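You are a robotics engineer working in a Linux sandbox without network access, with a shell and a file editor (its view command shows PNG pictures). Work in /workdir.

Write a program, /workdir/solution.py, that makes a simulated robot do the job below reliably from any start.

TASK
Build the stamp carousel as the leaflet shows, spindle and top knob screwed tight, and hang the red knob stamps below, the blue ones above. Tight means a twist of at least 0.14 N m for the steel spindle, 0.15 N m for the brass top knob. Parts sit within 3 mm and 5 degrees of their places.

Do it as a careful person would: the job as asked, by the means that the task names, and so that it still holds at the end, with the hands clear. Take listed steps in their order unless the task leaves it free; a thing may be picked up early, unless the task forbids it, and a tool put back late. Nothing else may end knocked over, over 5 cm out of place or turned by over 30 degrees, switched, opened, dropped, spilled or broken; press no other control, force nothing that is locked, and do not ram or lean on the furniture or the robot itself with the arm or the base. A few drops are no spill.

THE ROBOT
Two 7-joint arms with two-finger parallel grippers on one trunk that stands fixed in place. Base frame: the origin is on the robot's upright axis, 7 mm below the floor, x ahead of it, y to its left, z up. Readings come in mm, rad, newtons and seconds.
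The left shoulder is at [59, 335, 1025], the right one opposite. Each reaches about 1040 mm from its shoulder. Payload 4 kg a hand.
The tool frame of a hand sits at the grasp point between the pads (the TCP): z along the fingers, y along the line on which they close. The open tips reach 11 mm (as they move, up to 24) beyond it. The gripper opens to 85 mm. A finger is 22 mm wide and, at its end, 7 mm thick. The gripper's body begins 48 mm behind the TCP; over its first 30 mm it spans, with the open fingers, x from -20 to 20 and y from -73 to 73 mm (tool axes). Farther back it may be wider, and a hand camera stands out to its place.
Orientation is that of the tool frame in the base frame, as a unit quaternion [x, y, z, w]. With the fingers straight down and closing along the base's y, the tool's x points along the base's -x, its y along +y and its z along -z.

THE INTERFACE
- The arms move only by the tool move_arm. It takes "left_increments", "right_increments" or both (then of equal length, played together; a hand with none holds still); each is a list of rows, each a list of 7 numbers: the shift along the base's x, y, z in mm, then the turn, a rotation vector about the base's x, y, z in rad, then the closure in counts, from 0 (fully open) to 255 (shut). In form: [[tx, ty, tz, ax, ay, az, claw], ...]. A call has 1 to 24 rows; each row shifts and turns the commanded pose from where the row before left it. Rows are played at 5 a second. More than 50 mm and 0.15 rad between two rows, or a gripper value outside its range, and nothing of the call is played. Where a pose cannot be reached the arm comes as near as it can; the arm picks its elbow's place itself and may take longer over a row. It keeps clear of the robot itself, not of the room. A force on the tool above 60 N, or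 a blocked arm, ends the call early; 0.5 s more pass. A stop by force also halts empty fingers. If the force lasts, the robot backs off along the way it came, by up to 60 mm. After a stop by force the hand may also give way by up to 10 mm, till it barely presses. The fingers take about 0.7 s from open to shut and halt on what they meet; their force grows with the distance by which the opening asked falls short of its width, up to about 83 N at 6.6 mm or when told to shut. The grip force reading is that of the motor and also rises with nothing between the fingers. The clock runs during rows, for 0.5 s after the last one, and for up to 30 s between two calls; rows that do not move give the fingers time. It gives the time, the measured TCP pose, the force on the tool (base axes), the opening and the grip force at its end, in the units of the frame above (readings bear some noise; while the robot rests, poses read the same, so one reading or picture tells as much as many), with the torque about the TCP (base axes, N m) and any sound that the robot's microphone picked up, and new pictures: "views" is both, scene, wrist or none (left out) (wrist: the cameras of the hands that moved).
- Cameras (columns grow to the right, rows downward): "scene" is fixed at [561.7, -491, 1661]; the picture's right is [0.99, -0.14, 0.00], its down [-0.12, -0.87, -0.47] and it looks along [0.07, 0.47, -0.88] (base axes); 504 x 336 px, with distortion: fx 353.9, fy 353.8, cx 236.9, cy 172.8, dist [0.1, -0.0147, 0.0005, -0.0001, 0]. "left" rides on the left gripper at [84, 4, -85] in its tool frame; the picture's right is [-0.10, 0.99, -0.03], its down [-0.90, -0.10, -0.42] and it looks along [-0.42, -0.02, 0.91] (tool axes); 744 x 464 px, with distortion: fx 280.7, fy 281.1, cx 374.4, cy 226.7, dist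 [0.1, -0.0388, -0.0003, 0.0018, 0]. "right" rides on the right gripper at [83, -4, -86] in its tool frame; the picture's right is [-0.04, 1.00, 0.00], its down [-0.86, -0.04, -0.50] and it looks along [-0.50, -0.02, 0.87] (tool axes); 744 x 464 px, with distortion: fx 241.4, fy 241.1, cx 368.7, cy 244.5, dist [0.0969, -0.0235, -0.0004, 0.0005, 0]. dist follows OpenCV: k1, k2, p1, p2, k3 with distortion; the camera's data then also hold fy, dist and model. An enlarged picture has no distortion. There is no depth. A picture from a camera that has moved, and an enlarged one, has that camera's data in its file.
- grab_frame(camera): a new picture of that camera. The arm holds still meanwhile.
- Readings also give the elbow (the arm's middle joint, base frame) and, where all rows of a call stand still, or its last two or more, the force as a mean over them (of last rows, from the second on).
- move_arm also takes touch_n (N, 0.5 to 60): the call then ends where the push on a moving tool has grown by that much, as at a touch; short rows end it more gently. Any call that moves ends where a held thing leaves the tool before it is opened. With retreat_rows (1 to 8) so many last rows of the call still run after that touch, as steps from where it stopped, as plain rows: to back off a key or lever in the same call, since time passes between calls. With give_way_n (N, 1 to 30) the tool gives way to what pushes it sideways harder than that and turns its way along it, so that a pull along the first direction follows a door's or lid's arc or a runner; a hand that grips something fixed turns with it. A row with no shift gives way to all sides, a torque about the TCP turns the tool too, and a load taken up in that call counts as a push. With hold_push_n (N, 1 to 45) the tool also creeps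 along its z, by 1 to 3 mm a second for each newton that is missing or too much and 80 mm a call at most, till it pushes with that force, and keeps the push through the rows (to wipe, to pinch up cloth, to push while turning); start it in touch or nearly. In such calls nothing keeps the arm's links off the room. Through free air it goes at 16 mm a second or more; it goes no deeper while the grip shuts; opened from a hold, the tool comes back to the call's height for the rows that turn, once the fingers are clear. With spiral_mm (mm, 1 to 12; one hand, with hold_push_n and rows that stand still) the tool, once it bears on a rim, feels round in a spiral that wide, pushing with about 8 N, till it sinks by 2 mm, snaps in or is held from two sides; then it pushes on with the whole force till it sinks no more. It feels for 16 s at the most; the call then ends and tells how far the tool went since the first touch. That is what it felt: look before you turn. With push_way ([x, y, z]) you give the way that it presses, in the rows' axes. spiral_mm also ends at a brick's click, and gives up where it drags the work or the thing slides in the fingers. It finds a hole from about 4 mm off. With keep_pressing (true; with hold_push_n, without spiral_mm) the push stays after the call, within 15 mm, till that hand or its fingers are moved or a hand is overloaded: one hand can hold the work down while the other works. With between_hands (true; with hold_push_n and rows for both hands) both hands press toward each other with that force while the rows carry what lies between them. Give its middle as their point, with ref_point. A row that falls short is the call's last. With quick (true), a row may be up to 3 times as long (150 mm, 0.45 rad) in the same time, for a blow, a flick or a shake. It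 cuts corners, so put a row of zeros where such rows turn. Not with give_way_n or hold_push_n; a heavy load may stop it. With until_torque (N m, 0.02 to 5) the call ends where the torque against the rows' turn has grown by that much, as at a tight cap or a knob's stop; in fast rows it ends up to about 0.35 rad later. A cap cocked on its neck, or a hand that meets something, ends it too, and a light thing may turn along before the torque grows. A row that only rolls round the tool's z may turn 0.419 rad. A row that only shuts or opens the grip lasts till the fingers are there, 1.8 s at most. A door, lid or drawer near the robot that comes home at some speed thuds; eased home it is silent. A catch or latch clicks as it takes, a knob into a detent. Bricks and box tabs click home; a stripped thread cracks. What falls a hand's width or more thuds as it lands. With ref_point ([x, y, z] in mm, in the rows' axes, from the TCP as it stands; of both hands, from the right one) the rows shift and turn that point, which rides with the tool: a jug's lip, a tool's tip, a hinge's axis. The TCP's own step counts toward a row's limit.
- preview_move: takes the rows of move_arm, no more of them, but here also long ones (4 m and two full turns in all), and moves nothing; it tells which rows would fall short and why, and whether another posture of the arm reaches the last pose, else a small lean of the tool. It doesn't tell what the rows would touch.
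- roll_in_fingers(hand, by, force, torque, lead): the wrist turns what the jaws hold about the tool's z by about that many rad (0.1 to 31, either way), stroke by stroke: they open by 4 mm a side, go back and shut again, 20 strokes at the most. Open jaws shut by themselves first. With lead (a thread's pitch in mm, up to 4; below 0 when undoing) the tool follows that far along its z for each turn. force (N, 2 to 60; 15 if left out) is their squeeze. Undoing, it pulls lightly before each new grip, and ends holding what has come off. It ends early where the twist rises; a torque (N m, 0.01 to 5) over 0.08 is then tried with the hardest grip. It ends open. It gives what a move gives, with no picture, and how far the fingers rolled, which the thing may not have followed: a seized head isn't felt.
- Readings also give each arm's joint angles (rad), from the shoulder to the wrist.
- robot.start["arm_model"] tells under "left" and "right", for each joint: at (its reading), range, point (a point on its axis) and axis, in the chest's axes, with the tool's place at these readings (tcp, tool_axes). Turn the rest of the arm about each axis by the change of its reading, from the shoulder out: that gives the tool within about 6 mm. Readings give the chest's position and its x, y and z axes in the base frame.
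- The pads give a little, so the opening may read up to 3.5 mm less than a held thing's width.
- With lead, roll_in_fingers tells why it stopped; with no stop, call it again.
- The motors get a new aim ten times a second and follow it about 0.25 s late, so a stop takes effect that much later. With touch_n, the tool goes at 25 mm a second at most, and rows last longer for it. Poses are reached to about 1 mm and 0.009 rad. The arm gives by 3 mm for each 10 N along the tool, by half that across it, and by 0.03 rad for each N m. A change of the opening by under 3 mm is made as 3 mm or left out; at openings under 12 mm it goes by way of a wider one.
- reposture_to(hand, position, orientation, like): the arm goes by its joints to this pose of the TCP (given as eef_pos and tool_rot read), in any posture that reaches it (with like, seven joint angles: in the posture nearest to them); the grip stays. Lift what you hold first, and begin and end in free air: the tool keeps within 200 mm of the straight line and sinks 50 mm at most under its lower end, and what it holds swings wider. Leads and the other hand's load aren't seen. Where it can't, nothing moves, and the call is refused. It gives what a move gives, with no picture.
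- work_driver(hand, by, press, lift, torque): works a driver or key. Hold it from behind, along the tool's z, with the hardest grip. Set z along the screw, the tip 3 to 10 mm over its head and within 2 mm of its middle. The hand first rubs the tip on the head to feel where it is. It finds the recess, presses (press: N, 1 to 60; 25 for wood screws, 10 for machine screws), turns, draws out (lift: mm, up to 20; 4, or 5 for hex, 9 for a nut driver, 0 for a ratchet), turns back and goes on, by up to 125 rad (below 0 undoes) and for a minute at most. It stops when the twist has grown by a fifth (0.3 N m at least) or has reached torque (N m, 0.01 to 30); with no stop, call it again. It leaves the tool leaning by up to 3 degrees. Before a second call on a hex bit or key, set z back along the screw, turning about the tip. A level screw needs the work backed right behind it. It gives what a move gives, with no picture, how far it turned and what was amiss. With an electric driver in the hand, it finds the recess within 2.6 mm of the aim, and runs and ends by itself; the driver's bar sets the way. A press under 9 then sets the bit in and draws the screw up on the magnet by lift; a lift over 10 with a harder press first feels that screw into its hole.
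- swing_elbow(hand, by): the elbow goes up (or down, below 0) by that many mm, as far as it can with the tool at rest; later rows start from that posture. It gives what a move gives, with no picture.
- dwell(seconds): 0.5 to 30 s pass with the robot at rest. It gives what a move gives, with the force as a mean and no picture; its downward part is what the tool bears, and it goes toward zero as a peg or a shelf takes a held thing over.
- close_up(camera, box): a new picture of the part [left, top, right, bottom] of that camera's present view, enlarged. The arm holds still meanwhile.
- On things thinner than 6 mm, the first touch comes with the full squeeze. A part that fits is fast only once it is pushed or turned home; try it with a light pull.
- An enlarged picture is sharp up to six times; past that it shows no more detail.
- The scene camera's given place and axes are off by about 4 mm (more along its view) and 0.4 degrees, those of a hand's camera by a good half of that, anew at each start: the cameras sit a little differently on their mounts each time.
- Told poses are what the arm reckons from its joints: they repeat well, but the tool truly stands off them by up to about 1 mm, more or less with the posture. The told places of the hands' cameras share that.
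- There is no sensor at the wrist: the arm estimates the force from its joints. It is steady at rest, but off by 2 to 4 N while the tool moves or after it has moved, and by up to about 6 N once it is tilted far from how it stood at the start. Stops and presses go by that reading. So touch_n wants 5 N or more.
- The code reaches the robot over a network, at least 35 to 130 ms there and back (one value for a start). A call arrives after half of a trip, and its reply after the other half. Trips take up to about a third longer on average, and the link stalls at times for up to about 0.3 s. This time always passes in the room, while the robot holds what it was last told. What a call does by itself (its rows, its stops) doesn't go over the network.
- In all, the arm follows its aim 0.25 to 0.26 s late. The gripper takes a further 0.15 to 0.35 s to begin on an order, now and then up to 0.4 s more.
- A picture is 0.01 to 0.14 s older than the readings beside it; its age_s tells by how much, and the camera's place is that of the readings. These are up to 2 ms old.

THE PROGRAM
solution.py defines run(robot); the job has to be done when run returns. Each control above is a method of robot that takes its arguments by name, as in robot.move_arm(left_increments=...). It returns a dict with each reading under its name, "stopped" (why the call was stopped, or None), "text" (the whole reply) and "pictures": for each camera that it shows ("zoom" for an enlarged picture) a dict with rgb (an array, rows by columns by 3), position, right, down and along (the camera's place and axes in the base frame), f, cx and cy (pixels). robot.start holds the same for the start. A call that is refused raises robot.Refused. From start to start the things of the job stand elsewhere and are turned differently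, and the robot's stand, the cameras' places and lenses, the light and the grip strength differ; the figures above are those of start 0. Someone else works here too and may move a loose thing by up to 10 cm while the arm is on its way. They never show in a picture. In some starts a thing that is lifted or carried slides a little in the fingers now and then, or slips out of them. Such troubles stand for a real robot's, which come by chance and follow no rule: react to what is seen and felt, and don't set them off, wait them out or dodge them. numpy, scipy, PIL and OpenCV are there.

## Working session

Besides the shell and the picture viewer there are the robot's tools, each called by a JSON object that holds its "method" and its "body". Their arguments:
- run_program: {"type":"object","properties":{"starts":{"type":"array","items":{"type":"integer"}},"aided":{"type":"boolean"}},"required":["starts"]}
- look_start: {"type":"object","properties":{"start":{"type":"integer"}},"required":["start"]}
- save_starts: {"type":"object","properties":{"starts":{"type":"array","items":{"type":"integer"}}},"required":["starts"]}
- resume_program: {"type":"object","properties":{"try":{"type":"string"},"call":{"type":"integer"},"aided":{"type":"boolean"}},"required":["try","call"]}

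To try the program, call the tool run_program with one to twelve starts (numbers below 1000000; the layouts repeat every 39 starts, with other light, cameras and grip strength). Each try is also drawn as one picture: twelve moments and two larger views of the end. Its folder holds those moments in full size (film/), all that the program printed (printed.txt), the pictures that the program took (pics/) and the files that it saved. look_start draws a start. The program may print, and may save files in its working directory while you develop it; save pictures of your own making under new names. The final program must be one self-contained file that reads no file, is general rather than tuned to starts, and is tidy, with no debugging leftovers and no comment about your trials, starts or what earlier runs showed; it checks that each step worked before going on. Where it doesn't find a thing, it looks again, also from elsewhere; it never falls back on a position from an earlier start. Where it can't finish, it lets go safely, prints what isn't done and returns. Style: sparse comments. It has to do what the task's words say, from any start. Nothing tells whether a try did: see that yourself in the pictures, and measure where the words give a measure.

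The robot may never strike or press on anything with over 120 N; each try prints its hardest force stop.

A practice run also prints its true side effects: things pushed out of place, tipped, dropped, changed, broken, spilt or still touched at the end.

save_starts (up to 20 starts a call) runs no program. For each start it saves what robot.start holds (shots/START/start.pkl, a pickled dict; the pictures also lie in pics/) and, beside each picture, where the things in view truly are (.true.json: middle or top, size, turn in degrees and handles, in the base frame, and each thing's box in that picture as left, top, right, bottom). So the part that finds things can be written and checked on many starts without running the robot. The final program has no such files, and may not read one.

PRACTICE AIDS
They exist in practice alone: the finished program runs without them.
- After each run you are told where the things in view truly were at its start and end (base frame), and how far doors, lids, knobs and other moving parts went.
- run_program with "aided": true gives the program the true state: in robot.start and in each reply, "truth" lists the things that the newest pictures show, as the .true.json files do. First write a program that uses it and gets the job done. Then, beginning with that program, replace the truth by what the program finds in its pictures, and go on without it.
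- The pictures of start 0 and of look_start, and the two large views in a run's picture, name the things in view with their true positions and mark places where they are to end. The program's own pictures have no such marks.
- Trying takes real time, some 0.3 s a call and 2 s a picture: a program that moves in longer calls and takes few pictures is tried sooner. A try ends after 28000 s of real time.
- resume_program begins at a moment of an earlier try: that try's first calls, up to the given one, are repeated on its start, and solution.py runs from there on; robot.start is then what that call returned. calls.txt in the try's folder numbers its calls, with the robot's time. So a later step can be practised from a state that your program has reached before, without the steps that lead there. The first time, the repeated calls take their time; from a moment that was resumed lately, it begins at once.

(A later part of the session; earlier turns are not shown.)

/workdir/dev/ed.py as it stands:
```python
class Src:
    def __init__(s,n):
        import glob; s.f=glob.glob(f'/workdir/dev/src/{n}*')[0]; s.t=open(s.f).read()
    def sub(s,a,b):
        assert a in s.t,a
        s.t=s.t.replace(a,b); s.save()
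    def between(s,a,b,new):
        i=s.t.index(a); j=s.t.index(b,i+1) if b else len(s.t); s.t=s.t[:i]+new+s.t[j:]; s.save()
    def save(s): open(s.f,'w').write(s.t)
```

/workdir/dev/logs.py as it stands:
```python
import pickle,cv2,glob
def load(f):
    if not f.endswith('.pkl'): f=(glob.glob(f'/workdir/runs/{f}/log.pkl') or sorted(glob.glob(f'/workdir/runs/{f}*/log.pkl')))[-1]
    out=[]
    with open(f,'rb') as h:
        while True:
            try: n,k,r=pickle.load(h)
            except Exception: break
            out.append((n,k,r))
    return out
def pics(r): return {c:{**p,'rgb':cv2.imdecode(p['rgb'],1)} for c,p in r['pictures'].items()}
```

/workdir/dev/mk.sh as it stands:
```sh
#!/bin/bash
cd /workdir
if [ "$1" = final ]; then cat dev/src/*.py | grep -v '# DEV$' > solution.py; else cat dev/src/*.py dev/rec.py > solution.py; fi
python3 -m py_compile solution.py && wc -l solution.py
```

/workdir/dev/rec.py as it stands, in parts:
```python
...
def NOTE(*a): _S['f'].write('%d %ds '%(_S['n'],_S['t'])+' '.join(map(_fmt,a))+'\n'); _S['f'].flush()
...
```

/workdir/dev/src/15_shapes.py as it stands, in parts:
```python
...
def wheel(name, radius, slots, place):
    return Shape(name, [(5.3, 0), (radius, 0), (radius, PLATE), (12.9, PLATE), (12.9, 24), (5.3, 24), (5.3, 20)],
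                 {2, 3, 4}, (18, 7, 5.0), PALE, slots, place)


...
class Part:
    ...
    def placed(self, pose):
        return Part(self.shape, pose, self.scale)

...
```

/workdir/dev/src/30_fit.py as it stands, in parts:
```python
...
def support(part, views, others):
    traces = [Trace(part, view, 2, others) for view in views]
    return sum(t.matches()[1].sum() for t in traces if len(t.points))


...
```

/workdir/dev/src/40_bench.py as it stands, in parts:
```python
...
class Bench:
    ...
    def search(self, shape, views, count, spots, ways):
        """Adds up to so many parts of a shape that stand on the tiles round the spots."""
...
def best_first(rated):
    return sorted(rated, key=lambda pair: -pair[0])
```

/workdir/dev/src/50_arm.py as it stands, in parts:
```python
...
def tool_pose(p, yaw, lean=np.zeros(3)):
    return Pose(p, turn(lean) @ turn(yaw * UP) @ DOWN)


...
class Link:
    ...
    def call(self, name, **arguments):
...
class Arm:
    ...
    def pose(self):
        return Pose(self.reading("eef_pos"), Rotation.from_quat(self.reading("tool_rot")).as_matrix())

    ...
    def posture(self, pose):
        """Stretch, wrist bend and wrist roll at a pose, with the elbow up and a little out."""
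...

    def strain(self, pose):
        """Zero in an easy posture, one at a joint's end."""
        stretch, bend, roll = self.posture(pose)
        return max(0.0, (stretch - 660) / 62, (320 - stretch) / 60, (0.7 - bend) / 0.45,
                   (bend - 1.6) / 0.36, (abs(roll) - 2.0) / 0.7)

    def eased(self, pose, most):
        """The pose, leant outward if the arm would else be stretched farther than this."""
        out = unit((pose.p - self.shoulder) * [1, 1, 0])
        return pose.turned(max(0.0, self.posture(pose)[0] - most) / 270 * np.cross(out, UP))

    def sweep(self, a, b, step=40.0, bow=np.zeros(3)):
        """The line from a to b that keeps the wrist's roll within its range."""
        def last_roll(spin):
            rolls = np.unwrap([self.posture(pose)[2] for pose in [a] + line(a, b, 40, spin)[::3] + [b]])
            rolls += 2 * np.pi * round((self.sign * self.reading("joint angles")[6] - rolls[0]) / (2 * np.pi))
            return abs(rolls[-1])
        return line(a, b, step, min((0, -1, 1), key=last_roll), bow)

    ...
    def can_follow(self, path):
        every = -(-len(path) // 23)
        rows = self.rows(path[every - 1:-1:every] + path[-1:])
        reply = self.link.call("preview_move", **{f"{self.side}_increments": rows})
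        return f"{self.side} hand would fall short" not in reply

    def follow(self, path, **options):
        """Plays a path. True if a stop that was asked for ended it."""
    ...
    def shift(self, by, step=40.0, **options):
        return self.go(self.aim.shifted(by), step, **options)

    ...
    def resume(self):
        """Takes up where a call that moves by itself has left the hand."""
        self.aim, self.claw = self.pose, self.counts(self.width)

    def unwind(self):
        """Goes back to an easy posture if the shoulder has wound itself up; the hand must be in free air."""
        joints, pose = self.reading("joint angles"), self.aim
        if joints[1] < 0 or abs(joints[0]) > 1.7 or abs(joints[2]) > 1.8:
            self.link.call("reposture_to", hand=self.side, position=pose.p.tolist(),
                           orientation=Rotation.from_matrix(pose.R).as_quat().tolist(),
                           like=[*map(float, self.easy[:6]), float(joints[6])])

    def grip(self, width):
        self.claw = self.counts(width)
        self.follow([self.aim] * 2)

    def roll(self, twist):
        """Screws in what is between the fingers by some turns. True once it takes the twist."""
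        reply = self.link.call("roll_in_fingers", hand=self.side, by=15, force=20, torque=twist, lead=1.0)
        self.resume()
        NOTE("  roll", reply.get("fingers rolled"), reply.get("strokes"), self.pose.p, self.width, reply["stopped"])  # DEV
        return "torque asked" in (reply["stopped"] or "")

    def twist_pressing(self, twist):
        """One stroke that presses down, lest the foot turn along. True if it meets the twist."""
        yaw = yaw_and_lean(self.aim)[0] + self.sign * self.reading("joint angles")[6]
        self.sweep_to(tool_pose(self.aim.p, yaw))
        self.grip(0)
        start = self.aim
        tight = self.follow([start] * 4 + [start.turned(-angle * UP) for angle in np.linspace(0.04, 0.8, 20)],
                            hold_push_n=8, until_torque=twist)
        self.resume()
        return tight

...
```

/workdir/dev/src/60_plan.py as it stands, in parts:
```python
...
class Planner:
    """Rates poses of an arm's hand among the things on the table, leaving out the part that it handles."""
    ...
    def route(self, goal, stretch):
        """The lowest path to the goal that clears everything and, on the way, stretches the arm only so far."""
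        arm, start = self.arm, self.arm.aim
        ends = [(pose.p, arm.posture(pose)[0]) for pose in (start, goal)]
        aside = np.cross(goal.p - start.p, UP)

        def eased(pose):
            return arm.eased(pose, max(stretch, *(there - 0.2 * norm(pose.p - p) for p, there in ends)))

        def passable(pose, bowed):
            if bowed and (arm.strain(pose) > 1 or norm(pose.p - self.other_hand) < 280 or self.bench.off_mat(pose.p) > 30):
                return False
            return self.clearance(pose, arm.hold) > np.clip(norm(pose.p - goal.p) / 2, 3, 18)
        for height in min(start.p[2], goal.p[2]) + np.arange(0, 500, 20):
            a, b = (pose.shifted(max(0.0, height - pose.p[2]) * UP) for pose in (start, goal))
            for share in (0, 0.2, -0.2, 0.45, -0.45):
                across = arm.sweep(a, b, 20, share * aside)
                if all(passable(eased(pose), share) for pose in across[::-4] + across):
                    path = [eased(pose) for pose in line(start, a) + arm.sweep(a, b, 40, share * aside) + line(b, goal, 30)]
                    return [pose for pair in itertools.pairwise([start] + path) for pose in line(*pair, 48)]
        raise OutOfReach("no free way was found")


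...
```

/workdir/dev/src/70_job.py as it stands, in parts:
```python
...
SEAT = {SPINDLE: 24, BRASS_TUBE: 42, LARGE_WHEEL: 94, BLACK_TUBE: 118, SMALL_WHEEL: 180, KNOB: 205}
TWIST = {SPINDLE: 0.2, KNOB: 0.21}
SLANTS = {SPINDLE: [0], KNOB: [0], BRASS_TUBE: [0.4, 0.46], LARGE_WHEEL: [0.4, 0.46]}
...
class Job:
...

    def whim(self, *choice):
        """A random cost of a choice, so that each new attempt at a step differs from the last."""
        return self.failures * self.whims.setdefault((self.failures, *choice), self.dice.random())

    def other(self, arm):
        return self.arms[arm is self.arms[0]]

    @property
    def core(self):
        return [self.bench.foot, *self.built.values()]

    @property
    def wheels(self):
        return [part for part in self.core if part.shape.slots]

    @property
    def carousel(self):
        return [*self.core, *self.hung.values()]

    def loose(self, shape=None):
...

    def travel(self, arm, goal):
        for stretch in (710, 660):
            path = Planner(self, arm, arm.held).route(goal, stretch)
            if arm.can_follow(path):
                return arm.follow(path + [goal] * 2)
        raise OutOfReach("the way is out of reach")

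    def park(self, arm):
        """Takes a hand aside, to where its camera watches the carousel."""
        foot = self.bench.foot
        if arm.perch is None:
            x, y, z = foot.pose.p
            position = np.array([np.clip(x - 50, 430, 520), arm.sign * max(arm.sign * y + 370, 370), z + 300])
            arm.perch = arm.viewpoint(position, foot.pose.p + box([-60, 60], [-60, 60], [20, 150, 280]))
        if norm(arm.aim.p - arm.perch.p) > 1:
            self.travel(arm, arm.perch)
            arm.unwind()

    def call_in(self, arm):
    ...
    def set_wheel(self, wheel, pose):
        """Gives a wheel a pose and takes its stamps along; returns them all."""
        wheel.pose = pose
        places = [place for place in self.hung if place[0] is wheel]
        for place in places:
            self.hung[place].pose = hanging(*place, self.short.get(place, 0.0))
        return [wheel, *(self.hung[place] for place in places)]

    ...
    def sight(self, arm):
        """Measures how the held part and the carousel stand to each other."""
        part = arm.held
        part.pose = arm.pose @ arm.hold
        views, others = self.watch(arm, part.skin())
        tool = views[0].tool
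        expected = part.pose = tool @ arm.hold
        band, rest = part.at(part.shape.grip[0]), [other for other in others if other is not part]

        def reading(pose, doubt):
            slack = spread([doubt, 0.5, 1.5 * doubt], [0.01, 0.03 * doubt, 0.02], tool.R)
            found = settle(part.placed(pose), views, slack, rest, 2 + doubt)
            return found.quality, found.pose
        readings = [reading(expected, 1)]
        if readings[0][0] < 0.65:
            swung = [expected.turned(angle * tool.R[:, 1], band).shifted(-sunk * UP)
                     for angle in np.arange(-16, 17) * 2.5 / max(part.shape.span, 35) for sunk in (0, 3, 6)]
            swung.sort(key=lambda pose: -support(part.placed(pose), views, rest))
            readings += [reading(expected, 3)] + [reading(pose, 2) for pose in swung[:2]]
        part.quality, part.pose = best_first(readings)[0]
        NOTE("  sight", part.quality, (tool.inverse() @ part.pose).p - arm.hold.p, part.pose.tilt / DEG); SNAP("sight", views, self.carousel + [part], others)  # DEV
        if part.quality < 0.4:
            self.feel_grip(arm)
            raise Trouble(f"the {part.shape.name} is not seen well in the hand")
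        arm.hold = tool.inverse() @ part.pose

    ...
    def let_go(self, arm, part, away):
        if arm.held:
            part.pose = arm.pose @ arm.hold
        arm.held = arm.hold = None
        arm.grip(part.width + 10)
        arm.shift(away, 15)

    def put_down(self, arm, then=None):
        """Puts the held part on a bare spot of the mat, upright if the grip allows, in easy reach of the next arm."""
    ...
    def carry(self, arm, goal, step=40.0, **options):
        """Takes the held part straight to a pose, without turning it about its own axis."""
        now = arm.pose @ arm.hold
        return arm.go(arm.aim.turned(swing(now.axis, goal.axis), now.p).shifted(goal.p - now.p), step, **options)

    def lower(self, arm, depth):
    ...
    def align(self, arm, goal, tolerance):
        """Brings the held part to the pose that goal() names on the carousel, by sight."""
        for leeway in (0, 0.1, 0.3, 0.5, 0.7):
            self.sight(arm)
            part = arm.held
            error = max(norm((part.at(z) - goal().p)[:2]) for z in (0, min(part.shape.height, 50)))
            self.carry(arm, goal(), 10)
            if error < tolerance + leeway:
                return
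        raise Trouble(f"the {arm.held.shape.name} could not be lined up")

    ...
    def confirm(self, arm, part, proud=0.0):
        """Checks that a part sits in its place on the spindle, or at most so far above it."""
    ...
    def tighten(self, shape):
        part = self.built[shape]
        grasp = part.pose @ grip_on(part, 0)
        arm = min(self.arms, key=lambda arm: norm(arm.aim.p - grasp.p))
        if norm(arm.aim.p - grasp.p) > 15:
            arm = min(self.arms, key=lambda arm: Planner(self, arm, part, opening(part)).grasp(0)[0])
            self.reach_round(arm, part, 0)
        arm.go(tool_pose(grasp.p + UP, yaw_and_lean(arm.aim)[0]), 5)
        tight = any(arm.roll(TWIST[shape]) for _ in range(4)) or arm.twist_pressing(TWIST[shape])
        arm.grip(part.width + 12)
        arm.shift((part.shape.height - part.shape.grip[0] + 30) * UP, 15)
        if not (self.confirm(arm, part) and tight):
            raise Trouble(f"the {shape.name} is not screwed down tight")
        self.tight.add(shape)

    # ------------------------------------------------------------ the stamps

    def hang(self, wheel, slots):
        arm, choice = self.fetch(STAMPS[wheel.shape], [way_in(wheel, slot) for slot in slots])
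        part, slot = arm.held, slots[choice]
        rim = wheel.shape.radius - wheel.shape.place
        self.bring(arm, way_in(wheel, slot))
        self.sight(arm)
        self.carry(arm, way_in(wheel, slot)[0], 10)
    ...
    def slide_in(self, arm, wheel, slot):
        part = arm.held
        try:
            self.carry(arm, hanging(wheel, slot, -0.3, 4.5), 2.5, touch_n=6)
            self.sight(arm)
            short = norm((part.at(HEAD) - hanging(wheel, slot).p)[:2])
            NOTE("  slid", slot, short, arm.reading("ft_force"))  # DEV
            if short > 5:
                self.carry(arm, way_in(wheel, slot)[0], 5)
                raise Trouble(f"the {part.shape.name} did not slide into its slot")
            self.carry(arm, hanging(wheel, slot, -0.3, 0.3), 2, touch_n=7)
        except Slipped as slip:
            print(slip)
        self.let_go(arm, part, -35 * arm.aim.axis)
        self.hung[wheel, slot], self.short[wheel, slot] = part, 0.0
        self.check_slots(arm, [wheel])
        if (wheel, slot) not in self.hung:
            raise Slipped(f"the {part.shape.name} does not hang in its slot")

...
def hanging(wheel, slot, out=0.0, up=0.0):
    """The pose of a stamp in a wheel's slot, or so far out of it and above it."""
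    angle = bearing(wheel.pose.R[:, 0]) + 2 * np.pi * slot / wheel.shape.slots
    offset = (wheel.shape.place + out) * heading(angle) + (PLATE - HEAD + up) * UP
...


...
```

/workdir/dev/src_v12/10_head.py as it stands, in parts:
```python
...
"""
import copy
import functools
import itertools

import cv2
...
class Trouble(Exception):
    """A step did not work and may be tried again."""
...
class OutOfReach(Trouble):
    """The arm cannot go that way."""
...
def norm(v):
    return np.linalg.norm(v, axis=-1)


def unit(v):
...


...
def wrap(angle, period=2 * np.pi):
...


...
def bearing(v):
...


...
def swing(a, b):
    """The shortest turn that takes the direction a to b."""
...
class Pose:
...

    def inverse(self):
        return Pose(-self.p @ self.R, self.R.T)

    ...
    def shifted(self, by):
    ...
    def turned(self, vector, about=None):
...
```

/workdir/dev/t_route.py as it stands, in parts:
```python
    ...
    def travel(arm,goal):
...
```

```bash
cd /workdir && ls runs | tail -30; grep -h -r "too hard\|torque asked" runs/*/notes.txt runs/*/printed.txt | sed 's/^[0-9]* [0-9]*s *//' | cut -c1-220 | sort | uniq -c | sort -rn | head -30
```

```text
008_start0
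008_start14
008_start17
009_start12
009_start14
009_start17
009_start19
009_start24
009_start39
010_start24
011_start1
012_start0
012_start1
012_start12
012_start17
013_start0
013_start12
013_start14
013_start17
014_start14
014_start19
014_start24
014_start30
014_start32
014_start34
014_start35
014_start36
015_start24
016_start35
017_start35
     29 ! roll_in_fingers the twist at the wrist rose to the torque asked for
      1 roll {'stopped': 'the twist at the wrist rose to the torque asked for', 'time_s': 223.7, 'left_eef_pos': [444.9, 103.4, 944.4], 'left_tool_rot': [0.389, 0.921, -0.002, 0.007], 'left_ft_force': [0.2, 0.3, 1.8], 'left_mean
      1 roll {'stopped': 'the twist at the wrist rose to the torque asked for', 'time_s': 211.7, 'left_eef_pos': [444.7, 103.2, 944.3], 'left_tool_rot': [0.291, 0.957, -0.001, 0.01], 'left_ft_force': [1.1, 0.3, 0.9], 'left_mean 
      1 roll 8.9 5 [461.9 63.5 988.6] 39.5 the twist at the wrist rose to the torque asked for
      1 roll 8.8 5 [446.8 101.6 980.7] 38.4 the twist at the wrist rose to the torque asked for
      1 roll 8.8 5 [445.2 102.3 947.4] 15.2 the twist at the wrist rose to the torque asked for
      1 roll 8.7 5 [461.5 62.0 938.7] 15.6 the twist at the wrist rose to the torque asked for
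      1 roll 7.4 6 [444.7 102.6 940.5] 15.2 the twist at the wrist rose to the torque asked for
      1 roll 5.4 4 [639.5 6.0 977.0] 37.7 the twist at the wrist rose to the torque asked for
      1 roll 5.2 4 [432.7 133.8 934.1] 14.8 the twist at the wrist rose to the torque asked for
      1 roll 5.2 4 [432.6 136.4 934.7] 14.8 the twist at the wrist rose to the torque asked for
      1 roll 5.2 4 [432.1 135.9 978.3] 37.6 the twist at the wrist rose to the torque asked for
      1 roll 5.2 4 [431.3 135.1 978.2] 37.2 the twist at the wrist rose to the torque asked for
      1 roll 4.9 4 [638.7 5.2 976.5] 36.7 the twist at the wrist rose to the torque asked for
      1 roll 4.3 4 [551.0 13.9 972.9] 40.0 the twist at the wrist rose to the torque asked for
      1 roll 3.4 4 [638.3 5.9 929.6] 15.0 the twist at the wrist rose to the torque asked for
      1 roll 3.2 4 [556.3 -66.4 942.4] 15.9 the twist at the wrist rose to the torque asked for
      1 roll 3.0 4 [555.2 -66.3 986.0] 41.3 the twist at the wrist rose to the torque asked for
      1 roll 2.7 3 [638.7 5.3 931.1] 15.0 the twist at the wrist rose to the torque asked for
      1 roll 2.6 3 [464.8 -11.4 971.6] 38.9 the twist at the wrist rose to the torque asked for
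      1 roll 2.5 4 [551.1 13.0 927.2] 15.5 the twist at the wrist rose to the torque asked for
      1 roll 2.5 4 [550.4 13.5 926.7] 15.5 the twist at the wrist rose to the torque asked for
      1 roll 2.5 3 [539.2 50.8 987.3] 38.3 the twist at the wrist rose to the torque asked for
      1 roll 13.5 6 [464.9 -11.0 929.3] 15.5 the twist at the wrist rose to the torque asked for
      1 roll 13.3 8 [539.4 50.9 940.1] 15.7 the twist at the wrist rose to the torque asked for
      1 roll 12.2 6 [549.5 38.5 919.5] 15.2 the twist at the wrist rose to the torque asked for
      1 roll 11.9 6 [422.5 -82.1 980.0] 38.4 the twist at the wrist rose to the torque asked for
      1 roll 11.8 7 [448.4 11.4 939.1] 15.1 it turns too hard, or the strokes slip, at about 0.16 N m
      1 roll 11.1 6 [423.2 -81.0 929.5] 15.2 the twist at the wrist rose to the torque asked for
      1 roll 11.0 6 [422.5 -80.4 927.3] 15.2 the twist at the wrist rose to the torque asked for
```

```bash
cd /workdir && cat dev/t_route.py; cat dev/t_slip.py | head -40; cat dev/score.py; cat dev/off.py
```

```text
# dry run of travel along all picks and places from truth
src=open('/workdir/dev/t_plan.py').read(); exec(src[:src.index('for n in map')])
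for n in map(int,sys.argv[1:]):
    try: job=world(n)
    except IndexError: continue
    t0=time.time(); out=[]
    def travel(arm,goal):
        path=Planner(job,arm,arm.held).route(goal,710); rows=np.array(arm.rows(path))
        assert norm(rows[:,:3]).max()<50 and norm(rows[:,3:6]).max()<.15
        assert norm(path[-1].p-goal.p)<1e-6 and abs(path[-1].R-goal.R).max()<1e-6
        out.append('%d/%d/%.1f'%(len(path),max(p.p[2] for p in path),max(arm.strain(p) for p in path))); arm.aim=goal
        job.link.now[arm.side+'_joint angles']=[0,1,0,0,0,0,arm.sign*arm.posture(goal)[2]]
    job.travel=travel
    def pick(arm,part,slant):
        job.call_in(arm); g=Planner(job,arm,part,opening(part)).grasp(slant)[1][-1]
        travel(arm,g.shifted(46*UP)); arm.held,arm.hold=part,g.inverse()@part.pose; arm.aim=g.shifted(30*UP)
    def move_over(part,then=None): out.append('RELAY'); part.pose=Pose([400,200*(then.sign if then else 1),part.pose.p[2]])
    job.pick=pick; job.move_over=move_over
    for a in job.arms: job.link.now[a.side+'_grip_width']=30; a.aim=tool_pose([460,a.sign*420,1060],np.pi); job.link.now[a.side+'_joint angles']=[0,1,0,0,0,0,0]
    def done(arm,pose): arm.aim=arm.aim.shifted(pose.p-(arm.aim@arm.hold).p-35*arm.aim.axis); p=arm.held; p.pose=pose; arm.held=arm.hold=None; return p
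    try:
      for shape in SEAT:
        way=[job.on_axis(52 if shape is SPINDLE else 231),job.on_axis(SEAT[shape])]
        if not job.loose(shape): p=Part(shape,way[1],job.bench.scale); job.bench.parts.append(p)
        else: arm,_=job.fetch(shape,[way]); job.bring(arm,way); p=done(arm,way[1])
        job.built[shape]=p
        if shape in(LARGE_WHEEL,KNOB):
            wh=job.wheels[-1]; st=STAMPS[wh.shape]
            while job.loose(st) and (sl:=[k for k in range(wh.shape.slots) if (wh,k) not in job.hung]):
                arm,j=job.fetch(st,[way_in(wh,k) for k in sl]); job.bring(arm,way_in(wh,sl[j])); job.hung[wh,sl[j]]=done(arm,hanging(wh,sl[j]))
    except Trouble as e: out.append('FAIL '+str(e))
    print(n,'%.0fs'%(time.time()-t0),len(out),' '.join(o for o in out if not o[0].isdigit() or float(o.split('/')[2])>1.0 or int(o.split('/')[1])>1100))
import sys,re
for name in sys.argv[1:]:
    L=[l for l in open(f'/workdir/runs/{name}/notes.txt') if 'cand' not in l]
    for i,l in enumerate(L):
        if 'left the tool' in l or 'no longer in' in l:
            j=max(k for k in range(i) if ' pick ' in L[k])
            print(name,L[j].strip()[:70],'|',l.strip()[:45],'| sights',sum(' sight' in x for x in L[j:i]),'|',[x.strip()[:70] for x in L[i:] if re.search('inspect| pick ',x)][:1])
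# end state of aided runs from the last truths
import sys; sys.path.insert(0,'/workdir/dev')
from logs import *; import numpy as np
for name in sys.argv[1:]:
    name=name.split('/')[-1]; L=load(name); T=[]
    for n,k,r in [x for x in L if x[0] in('close_up','grab_frame')][:-5:-1]:
        for t in r.get('truth',[]):
            if 'centre' in t and not any(o['name']==t['name'] and np.linalg.norm(np.subtract(o['centre'],t['centre']))<8 for o in T): T.append(t)
    g=lambda w:[t for t in T if w in t['name']]
    try:
        f=g('foot')[0]; s=g('large')[0]['size'][0]/156; c=np.array(f['centre'][:2]); z=f['foot_top_z'][0]; out=[]
        for w,h in (('spindle',24),('brass sp',42),('large',94),('black',118),('small',180),('top knob',205)):
            t=g(w); out.append('%.1f'%(t[0]['foot_top_z'][0]-z-h*s) if t else '-')
        for w,r in (('red',62),('blue',41)): out.append(w+' '+' '.join('%.1f'%(np.linalg.norm(t['centre'][:2]-c)-r*s) for t in g(w+' knob')))
        print(name,'z',' '.join(out),'tilt',max(t['tilt'] for t in T if np.linalg.norm(t['centre'][:2]-c)<80),'yaw',(g('small')[0]['yaw']-g('large')[0]['yaw']+9)%18-9)
    except IndexError: print(name,'incomplete')
# offline harness
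import glob,sys,os,time
sys.path.insert(0,'/workdir/dev')
for _f in sorted(glob.glob('/workdir/dev/src/*.py')): exec(compile(open(_f).read(),_f,'exec'))
from logs import load,pics
np.set_printoptions(precision=2,suppress=True,linewidth=170)
class _R:
    Refused=Exception
def replay(name):
    """-> link, arms, [(index, view)], truth"""
    L=load(name); r=_R(); r.start={**L[0][2],'pictures':pics(L[0][2])}
    link=Link(r); arms={s:Arm(link,s) for s in('left','right')}; views=[]; T={}
    for i,(n,k,rep) in enumerate(L):
        link.now.update(rep)
        for t in rep.get('truth',[]): T[(t['name'],tuple(np.round(np.array(t['centre'])/6)))]=t
        if n in('grab_frame','close_up') and k['camera']!='scene':
            v=View(list(pics(rep).values())[0],arms[k['camera']]); v.zoom=n=='close_up'; v.i=i; views.append(v)
    out=[]
    for t in T.values():
        if not any(o['name']==t['name'] and norm(np.subtract(o['centre'],t['centre']))<4 for o in out): out.append(t)
    return link,arms,views,out
def draw(view,parts,k=1,others=None,crop=False):
    im=cv2.resize((255*(view.rgb[:,:,::-1]/255.)**.75).astype(np.uint8),None,fx=k,fy=k,interpolation=cv2.INTER_CUBIC); A=[]
    for p in parts:
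        if isinstance(p,np.ndarray): P=p; ok=np.ones(len(P),bool)
        else:
            P,N=p.outline(view.pose.p); ok=view.shows(P)
            for o in (others or parts):
                if o is not p and isinstance(o,Part): ok&=~o.hides(P,view.pose.p)
        U=(view.project(P[ok])+.5)*k-.5; A+=list(U)
        for u in U: cv2.circle(im,(int(u[0]*8),int(u[1]*8)),7*k,(255,0,255),-1,cv2.LINE_AA,3)
    if crop and A:
        A=np.array(A); c=((A.min(0)+A.max(0))/2); r=int((A.max(0)-A.min(0)).max()/2+15)
        im=cv2.resize(cv2.getRectSubPix(im,(2*r,2*r),tuple(map(float,c))),(crop,crop),interpolation=cv2.INTER_AREA)
    elif crop: return None
    return im
def sheet(ims,n,f):
    ims=[i for i in ims if i is not None]
    H=max(i.shape[0] for i in ims);W=max(i.shape[1] for i in ims)
    ims=[cv2.copyMakeBorder(i,0,H-i.shape[0],0,W-i.shape[1],0) for i in ims]
    while len(ims)%n: ims.append(ims[0]*0)
    cv2.imwrite('/workdir/my/'+f,np.vstack([np.hstack(ims[i:i+n]) for i in range(0,len(ims),n)]))
SH={'iron carousel foot':FOOT,'brass spacer tube':BRASS_TUBE,'large slotted wheel':LARGE_WHEEL,'red knob stamp':RED_STAMP,'black spacer tube':BLACK_TUBE,'small slotted wheel':SMALL_WHEEL,'blue knob stamp':BLUE_STAMP,'steel spindle':SPINDLE,'brass top knob':KNOB}
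def NOTE(*a): print(*a)
def TRACE(*a): pass
def SNAP(*a): pass
```

```bash
cd /workdir && for r in 015_start24 016_start35 017_start35; do echo == $r; ls runs/$r | head; cut -c1-260 runs/$r/printed.txt | head -30; done; cat solution.py | head -60; grep -n "roll\|confirm spindle" runs/014_start35/notes.txt | cut -c1-200
```

```text
== 015_start24
calls.txt
film
film.png
pics
printed.txt
solution.py
    [('iron caro', -97.0), ('steel spi', -93.0), ('brass top', -84.0)]
0.12 the twist at the wrist rose to the torque asked for 0.017 2 924.3 None
    [('iron caro', -97.0), ('steel spi', -92.0), ('brass top', -83.0)]
0.16 the twist at the wrist rose to the torque asked for 0.035 2 936.5 None
    [('iron caro', -97.0), ('steel spi', -92.0), ('brass top', -83.0)]
0.21 the twist at the wrist rose to the torque asked for 0.017 2 948.5 None
    [('iron caro', -97.0), ('steel spi', -91.0), ('brass top', -82.0)]
0.21 the twist at the wrist rose to the torque asked for 0.035 2 960.6 None
    [('iron caro', -98.0), ('steel spi', -92.0), ('brass top', -83.0)]
0.25 the twist at the wrist rose to the torque asked for 0.035 2 972.7 None
    [('iron caro', -98.0), ('steel spi', -93.0), ('brass top', -84.0)]
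0.3 the twist at the wrist rose to the torque asked for 0.017 2 985.0 None
    [('iron caro', -101.0), ('steel spi', -95.0), ('brass top', -85.0)]
0.4 the twist at the wrist rose to the torque asked for 0.035 2 997.7 None
    [('iron caro', -101.0), ('steel spi', -95.0), ('brass top', -85.0)]
0.6 the twist at the wrist rose to the torque asked for 0.122 2 1010.3 None
    [('iron caro', -107.0), ('steel spi', -102.0), ('brass top', -93.0)]
== 016_start35
calls.txt
film
film.png
pics
printed.txt
solution.py
    [('iron caro', -103.0), ('steel spi', -64.0), ('brass top', -53.0)]
0.1 the twist at the wrist rose to the torque asked for 0.035 2 294.7 None
    [('iron caro', -103.0), ('steel spi', -63.0), ('brass top', -53.0)]
0.15 the twist at the wrist rose to the torque asked for 0.035 2 312.2 None
    [('iron caro', -103.0), ('steel spi', -64.0), ('brass top', -53.0)]
0.2 None 0.995 1 326.8 None
    [('iron caro', -103.0), ('steel spi', -64.0), ('brass top', -53.0)]
0.2 None 0.995 1 341.9 None
    [('iron caro', -103.0), ('steel spi', -64.0), ('brass top', -53.0)]
0.2 None 0.995 1 356.8 None
    [('iron caro', -103.0), ('steel spi', -64.0), ('brass top', -53.0)]
0.25 None 0.995 1 371.6 None
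    [('iron caro', -103.0), ('steel spi', -64.0), ('brass top', -53.0)]
0.3 None 0.995 1 386.6 None
    [('iron caro', -103.0), ('steel spi', -64.0), ('brass top', -53.0)]
0.4 None 0.995 1 399.7 None
    [('iron caro', -103.0), ('steel spi', -64.0), ('brass top', -53.0)]
0.6 None 0.995 1 414.3 None
    [('iron caro', -103.0), ('steel spi', -64.0), ('brass top', -53.0)]
== 017_start35
calls.txt
film
film.png
pics
printed.txt
solution.py
    [('iron caro', -103.0), ('steel spi', -75.0), ('brass top', -63.0)]
0.1 the twist at the wrist rose to the torque asked for 0.0 2 870.1 None
    [('iron caro', -103.0), ('steel spi', -75.0), ('brass top', -62.0)]
0.15 the twist at the wrist rose to the torque asked for 0.035 2 882.3 None
    [('iron caro', -103.0), ('steel spi', -75.0), ('brass top', -61.0)]
0.2 the twist at the wrist rose to the torque asked for 0.035 2 894.6 None
    [('iron caro', -103.0), ('steel spi', -75.0), ('brass top', -62.0)]
0.2 the twist at the wrist rose to the torque asked for 0.035 2 907.3 None
    [('iron caro', -103.0), ('steel spi', -75.0), ('brass top', -62.0)]
0.2 the twist at the wrist rose to the torque asked for 0.017 2 919.6 None
    [('iron caro', -103.0), ('steel spi', -76.0), ('brass top', -62.0)]
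0.25 the twist at the wrist rose to the torque asked for 0.035 2 932.0 None
    [('iron caro', -103.0), ('steel spi', -76.0), ('brass top', -63.0)]
0.3 the twist at the wrist rose to the torque asked for 0.035 2 944.4 None
    [('iron caro', -103.0), ('steel spi', -76.0), ('brass top', -63.0)]
0.4 the twist at the wrist rose to the torque asked for 0.14 2 957.3 None
    [('iron caro', -103.0), ('steel spi', -76.0), ('brass top', -62.0)]
0.6 the twist at the wrist rose to the torque asked for 0.14 2 971.4 None
    [('iron caro', -103.0), ('steel spi', -76.0), ('brass top', -63.0)]
import numpy as np
def run(robot):
    s=robot.start
    side=min(("left","right"),key=lambda h:abs(s[h+"_eef_pos"][1]))
    other="left" if side=="right" else "right"
    def show():
        r=robot.grab_frame(camera=other)
        print("   ",[(t["name"][:9],t["yaw"]) for t in r["truth"] if any(w in t["name"] for w in("foot","spindle","top knob"))])
    show()
    for tq in (0.1,0.15,0.2,0.2,0.2,0.25,0.3,0.4,0.6):
        r=robot.roll_in_fingers(hand=side,by=1.0,force=20,torque=tq,lead=1.0)
        print(tq,r["stopped"],r.get("fingers rolled"),r.get("strokes"),r["time_s"],r.get("heard"))
        show()
26:54 108s   confirm spindle [0.1 -0.3 5.4] 0.757
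27:56 171s   roll 15.0 6 [555.4 -66.5 943.3] 15.9 None
28:57 241s   roll 15.0 6 [555.4 -66.2 942.2] 15.9 None
29:58 282s      ! roll_in_fingers the twist at the wrist rose to the torque asked for
30:58 282s   roll 3.2 4 [556.3 -66.4 942.4] 15.9 the twist at the wrist rose to the torque asked for
32:62 285s   confirm spindle [0.0 0.0 -1.2] 0.713
158:342 758s   roll 15.0 6 [555.6 -65.9 987.4] 41.3 None
159:343 821s   roll 13.6 5 [554.5 -66.5 985.7] 41.3 None
160:344 858s      ! roll_in_fingers the twist at the wrist rose to the torque asked for
161:344 858s   roll 3.0 4 [555.2 -66.3 986.0] 41.3 the twist at the wrist rose to the torque asked for
```

```bash
cd /workdir && cp -r dev/src dev/src_bak14 && cat > /tmp/e1.py <<'EOF'
import sys; sys.path.insert(0,'/workdir/dev')
from ed import Src
s=Src('10')
s.sub("import copy\nimport functools\nimport itertools\n","import contextlib\nimport copy\nimport functools\nimport itertools\nimport re\n")
s=Src('50')
s.between("    def strain(self","    def sweep(self",'''    def strain(self, pose):
        """Zero in an easy posture, one at a joint's end or with the wrist at the trunk."""
        stretch, bend, roll = self.posture(pose)
        wrist = pose.p - self.palm * pose.axis
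        return max(0.0, (stretch - 660) / 62, (320 - stretch) / 60, (0.7 - bend) / 0.45,
                   (bend - 1.6) / 0.36, (abs(roll) - 2.0) / 0.7, (270 - wrist[0]) / 80)

    def eased(self, pose, least, most):
        """The pose, leant so that the arm's stretch stays within these bounds."""
        out, stretch = unit((pose.p - self.shoulder) * [1, 1, 0]), self.posture(pose)[0]
        return pose.turned((stretch - np.clip(stretch, least, most)) / 270 * np.cross(out, UP))

''')
s.between("    def unwind(self","    def grip(self",'''    def reposture(self, pose, roll=0.0):
        """Goes to a pose by the joints, ending in an easy posture; the hand must be in free air."""
        self.link.call("reposture_to", hand=self.side, position=pose.p.tolist(),
                       orientation=Rotation.from_matrix(pose.R).as_quat().tolist(),
                       like=[*map(float, self.easy[:6]), float(roll)])
        self.aim = pose if norm(self.pose.p - pose.p) < 3 else self.pose

    def unwind(self):
        joints = self.reading("joint angles")
        if joints[1] < 0 or abs(joints[0]) > 1.7 or abs(joints[2]) > 1.8:
            self.reposture(self.aim, joints[6])

''')
s.between("    def roll(self","    def twist_pressing",'''    def roll(self, twist):
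        """Screws in what is between the fingers by some turns, up to a twist. Returns the twist that it met."""
        reply = self.link.call("roll_in_fingers", hand=self.side, by=15, force=30, torque=twist, lead=1.0)
        self.resume()
        NOTE("  roll", reply.get("fingers rolled"), reply.get("strokes"), self.pose.p, self.width, reply["stopped"])  # DEV
        why = reply["stopped"] or ""
        slipping = re.search(r"at about ([\\d.]+) N m", why)
        return float(slipping[1]) if slipping else twist * ("torque asked" in why)

''')
s=Src('60')
s.sub('''            return arm.eased(pose, max(stretch, *(there - 0.2 * norm(pose.p - p) for p, there in ends)))
''','''            leeway = 0.2 * norm(pose.p - [start.p, goal.p])
            return arm.eased(pose, min(330, *(ends + leeway)), max(stretch, *(ends - leeway)))
''')
s.sub("ends = [(pose.p, arm.posture(pose)[0]) for pose in (start, goal)]","ends = np.array([arm.posture(pose)[0] for pose in (start, goal)])")
s=Src('70')
s.sub("TWIST = {SPINDLE: 0.2, KNOB: 0.21}","TWIST = {SPINDLE: (0.155, 0.18), KNOB: (0.17, 0.24)}  # enough, asked for")
s.between("    def travel(self","    def park(self",'''    def travel(self, arm, goal):
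        for stretch, afresh in ((710, False), (660, False), (690, True)):
            if afresh:
                self.start_afresh(arm)
            path = Planner(self, arm, arm.held).route(goal, stretch)
            if arm.can_follow(path):
                return arm.follow(path + [goal] * 2)
        raise OutOfReach("the way is out of reach")

    def start_afresh(self, arm):
        """Lifts a hand over everything and takes its arm to an easy posture."""
        height = self.bench.mat.p[2] + 355
        with contextlib.suppress(OutOfReach):
            arm.go(arm.eased(arm.aim.shifted(max(0.0, height - arm.aim.p[2]) * UP), 330, 690))
        if arm.pose.p[2] > height - 60:
            arm.reposture(tool_pose([460, arm.sign * 400, height], np.pi))

''')
s.between("        readings = [reading(expected, 1)]","        NOTE(\"  sight\"",'''        best = reading(expected, 1)
        if best[0] < 0.65:
            swung = [expected.turned(angle * tool.R[:, 1], band).shifted(-sunk * UP)
                     for angle in np.arange(-16, 17) * 2.5 / max(part.shape.span, 35) for sunk in (0, 3, 6)]
            swung.sort(key=lambda pose: -support(part.placed(pose), views, rest))
            rival = best_first([reading(expected, 3)] + [reading(pose, 2) for pose in swung[:2]])[0]
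            best = rival if rival[0] > best[0] + 0.04 else best
        part.quality, part.pose = best
''')
s.sub('''        return arm.go(arm.aim.turned(swing(now.axis, goal.axis), now.p).shifted(goal.p - now.p), step, **options)
''','''        tilt = swing(now.axis, goal.axis)
        return arm.go(arm.aim.turned(tilt * (norm(tilt) > DEG / 2), now.p).shifted(goal.p - now.p), step, **options)
''')
s.sub("for leeway in (0, 0.1, 0.3, 0.5, 0.7):","for leeway in np.linspace(0, 1, 6):")
s.between("        tight = any(arm.roll","    # ------------------------------------------------------------ the stamps",'''        enough, asked = TWIST[shape]
        tight = any(arm.roll(asked) >= enough for _ in range(4)) or arm.twist_pressing(enough)
        arm.grip(part.width + 12)
        arm.shift((part.shape.height - part.shape.grip[0] + 30) * UP, 15)
        seated = self.confirm(arm, part)
        # The knob's twist passes through the spindle, so it also tightens one on which the pads have slipped.
        if seated and tight:
            self.tight |= {shape, SPINDLE}
        elif not (seated and shape is SPINDLE and self.failures):
            raise Trouble(f"the {shape.name} is not screwed down tight")

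''')
s.sub('''            self.carry(arm, hanging(wheel, slot, -0.3, 0.3), 2, touch_n=7)
''','''            askew = wrap(wheel.pose.yaw - self.wheels[0].pose.yaw, np.pi / 10)
            if abs(askew) > 2 * DEG:  # the stamp's neck turns its wheel back into line with the lower one
                self.set_wheel(wheel, wheel.pose.turned(-askew * UP))
            self.carry(arm, hanging(wheel, slot, -0.3, 0.3), 2, touch_n=7)
''')
s.sub('''            if arm.held:
                self.put_down(arm)
            if self.bench.parts:''','''            if arm.held and self.failures < ATTEMPTS / 2:
                self.put_down(arm)
            elif arm.held:
                arm.shift((self.bench.mat.p[2] - arm.aim.p[2]) * UP, 4, touch_n=8)
                self.let_go(arm, arm.held, -45 * arm.aim.axis)
            if self.bench.parts:''')
import re
s.t=re.sub(r"bearing\(((?:self\.built\[LARGE_WHEEL\]|part|wheel|w)\.pose)\.R\[:, 0\]\)",r"\1.yaw",s.t); s.save()
s=Src('10')
s.sub('''    def inverse(self):''','''    @property
    def yaw(self):
        return bearing(self.R[:, 0])

    def inverse(self):''')
EOF
python3 /tmp/e1.py && dev/mk.sh && grep -n "R\[:, 0\]" dev/src/*.py; python3 dev/t_route.py 2 3 4 5 36 2>&1 | tail -8 | cut -c1-200
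```

```text
1831 solution.py
dev/src/10_head.py:96:        return bearing(self.R[:, 0])
dev/src/70_job.py:426:            poses.append(part.pose.turned(np.pi * part.pose.R[:, 0], part.middle))
2 28s 37 RELAY
3 22s 39 
4 20s 41 RELAY
5 19s 37 RELAY
36 24s 36 
```

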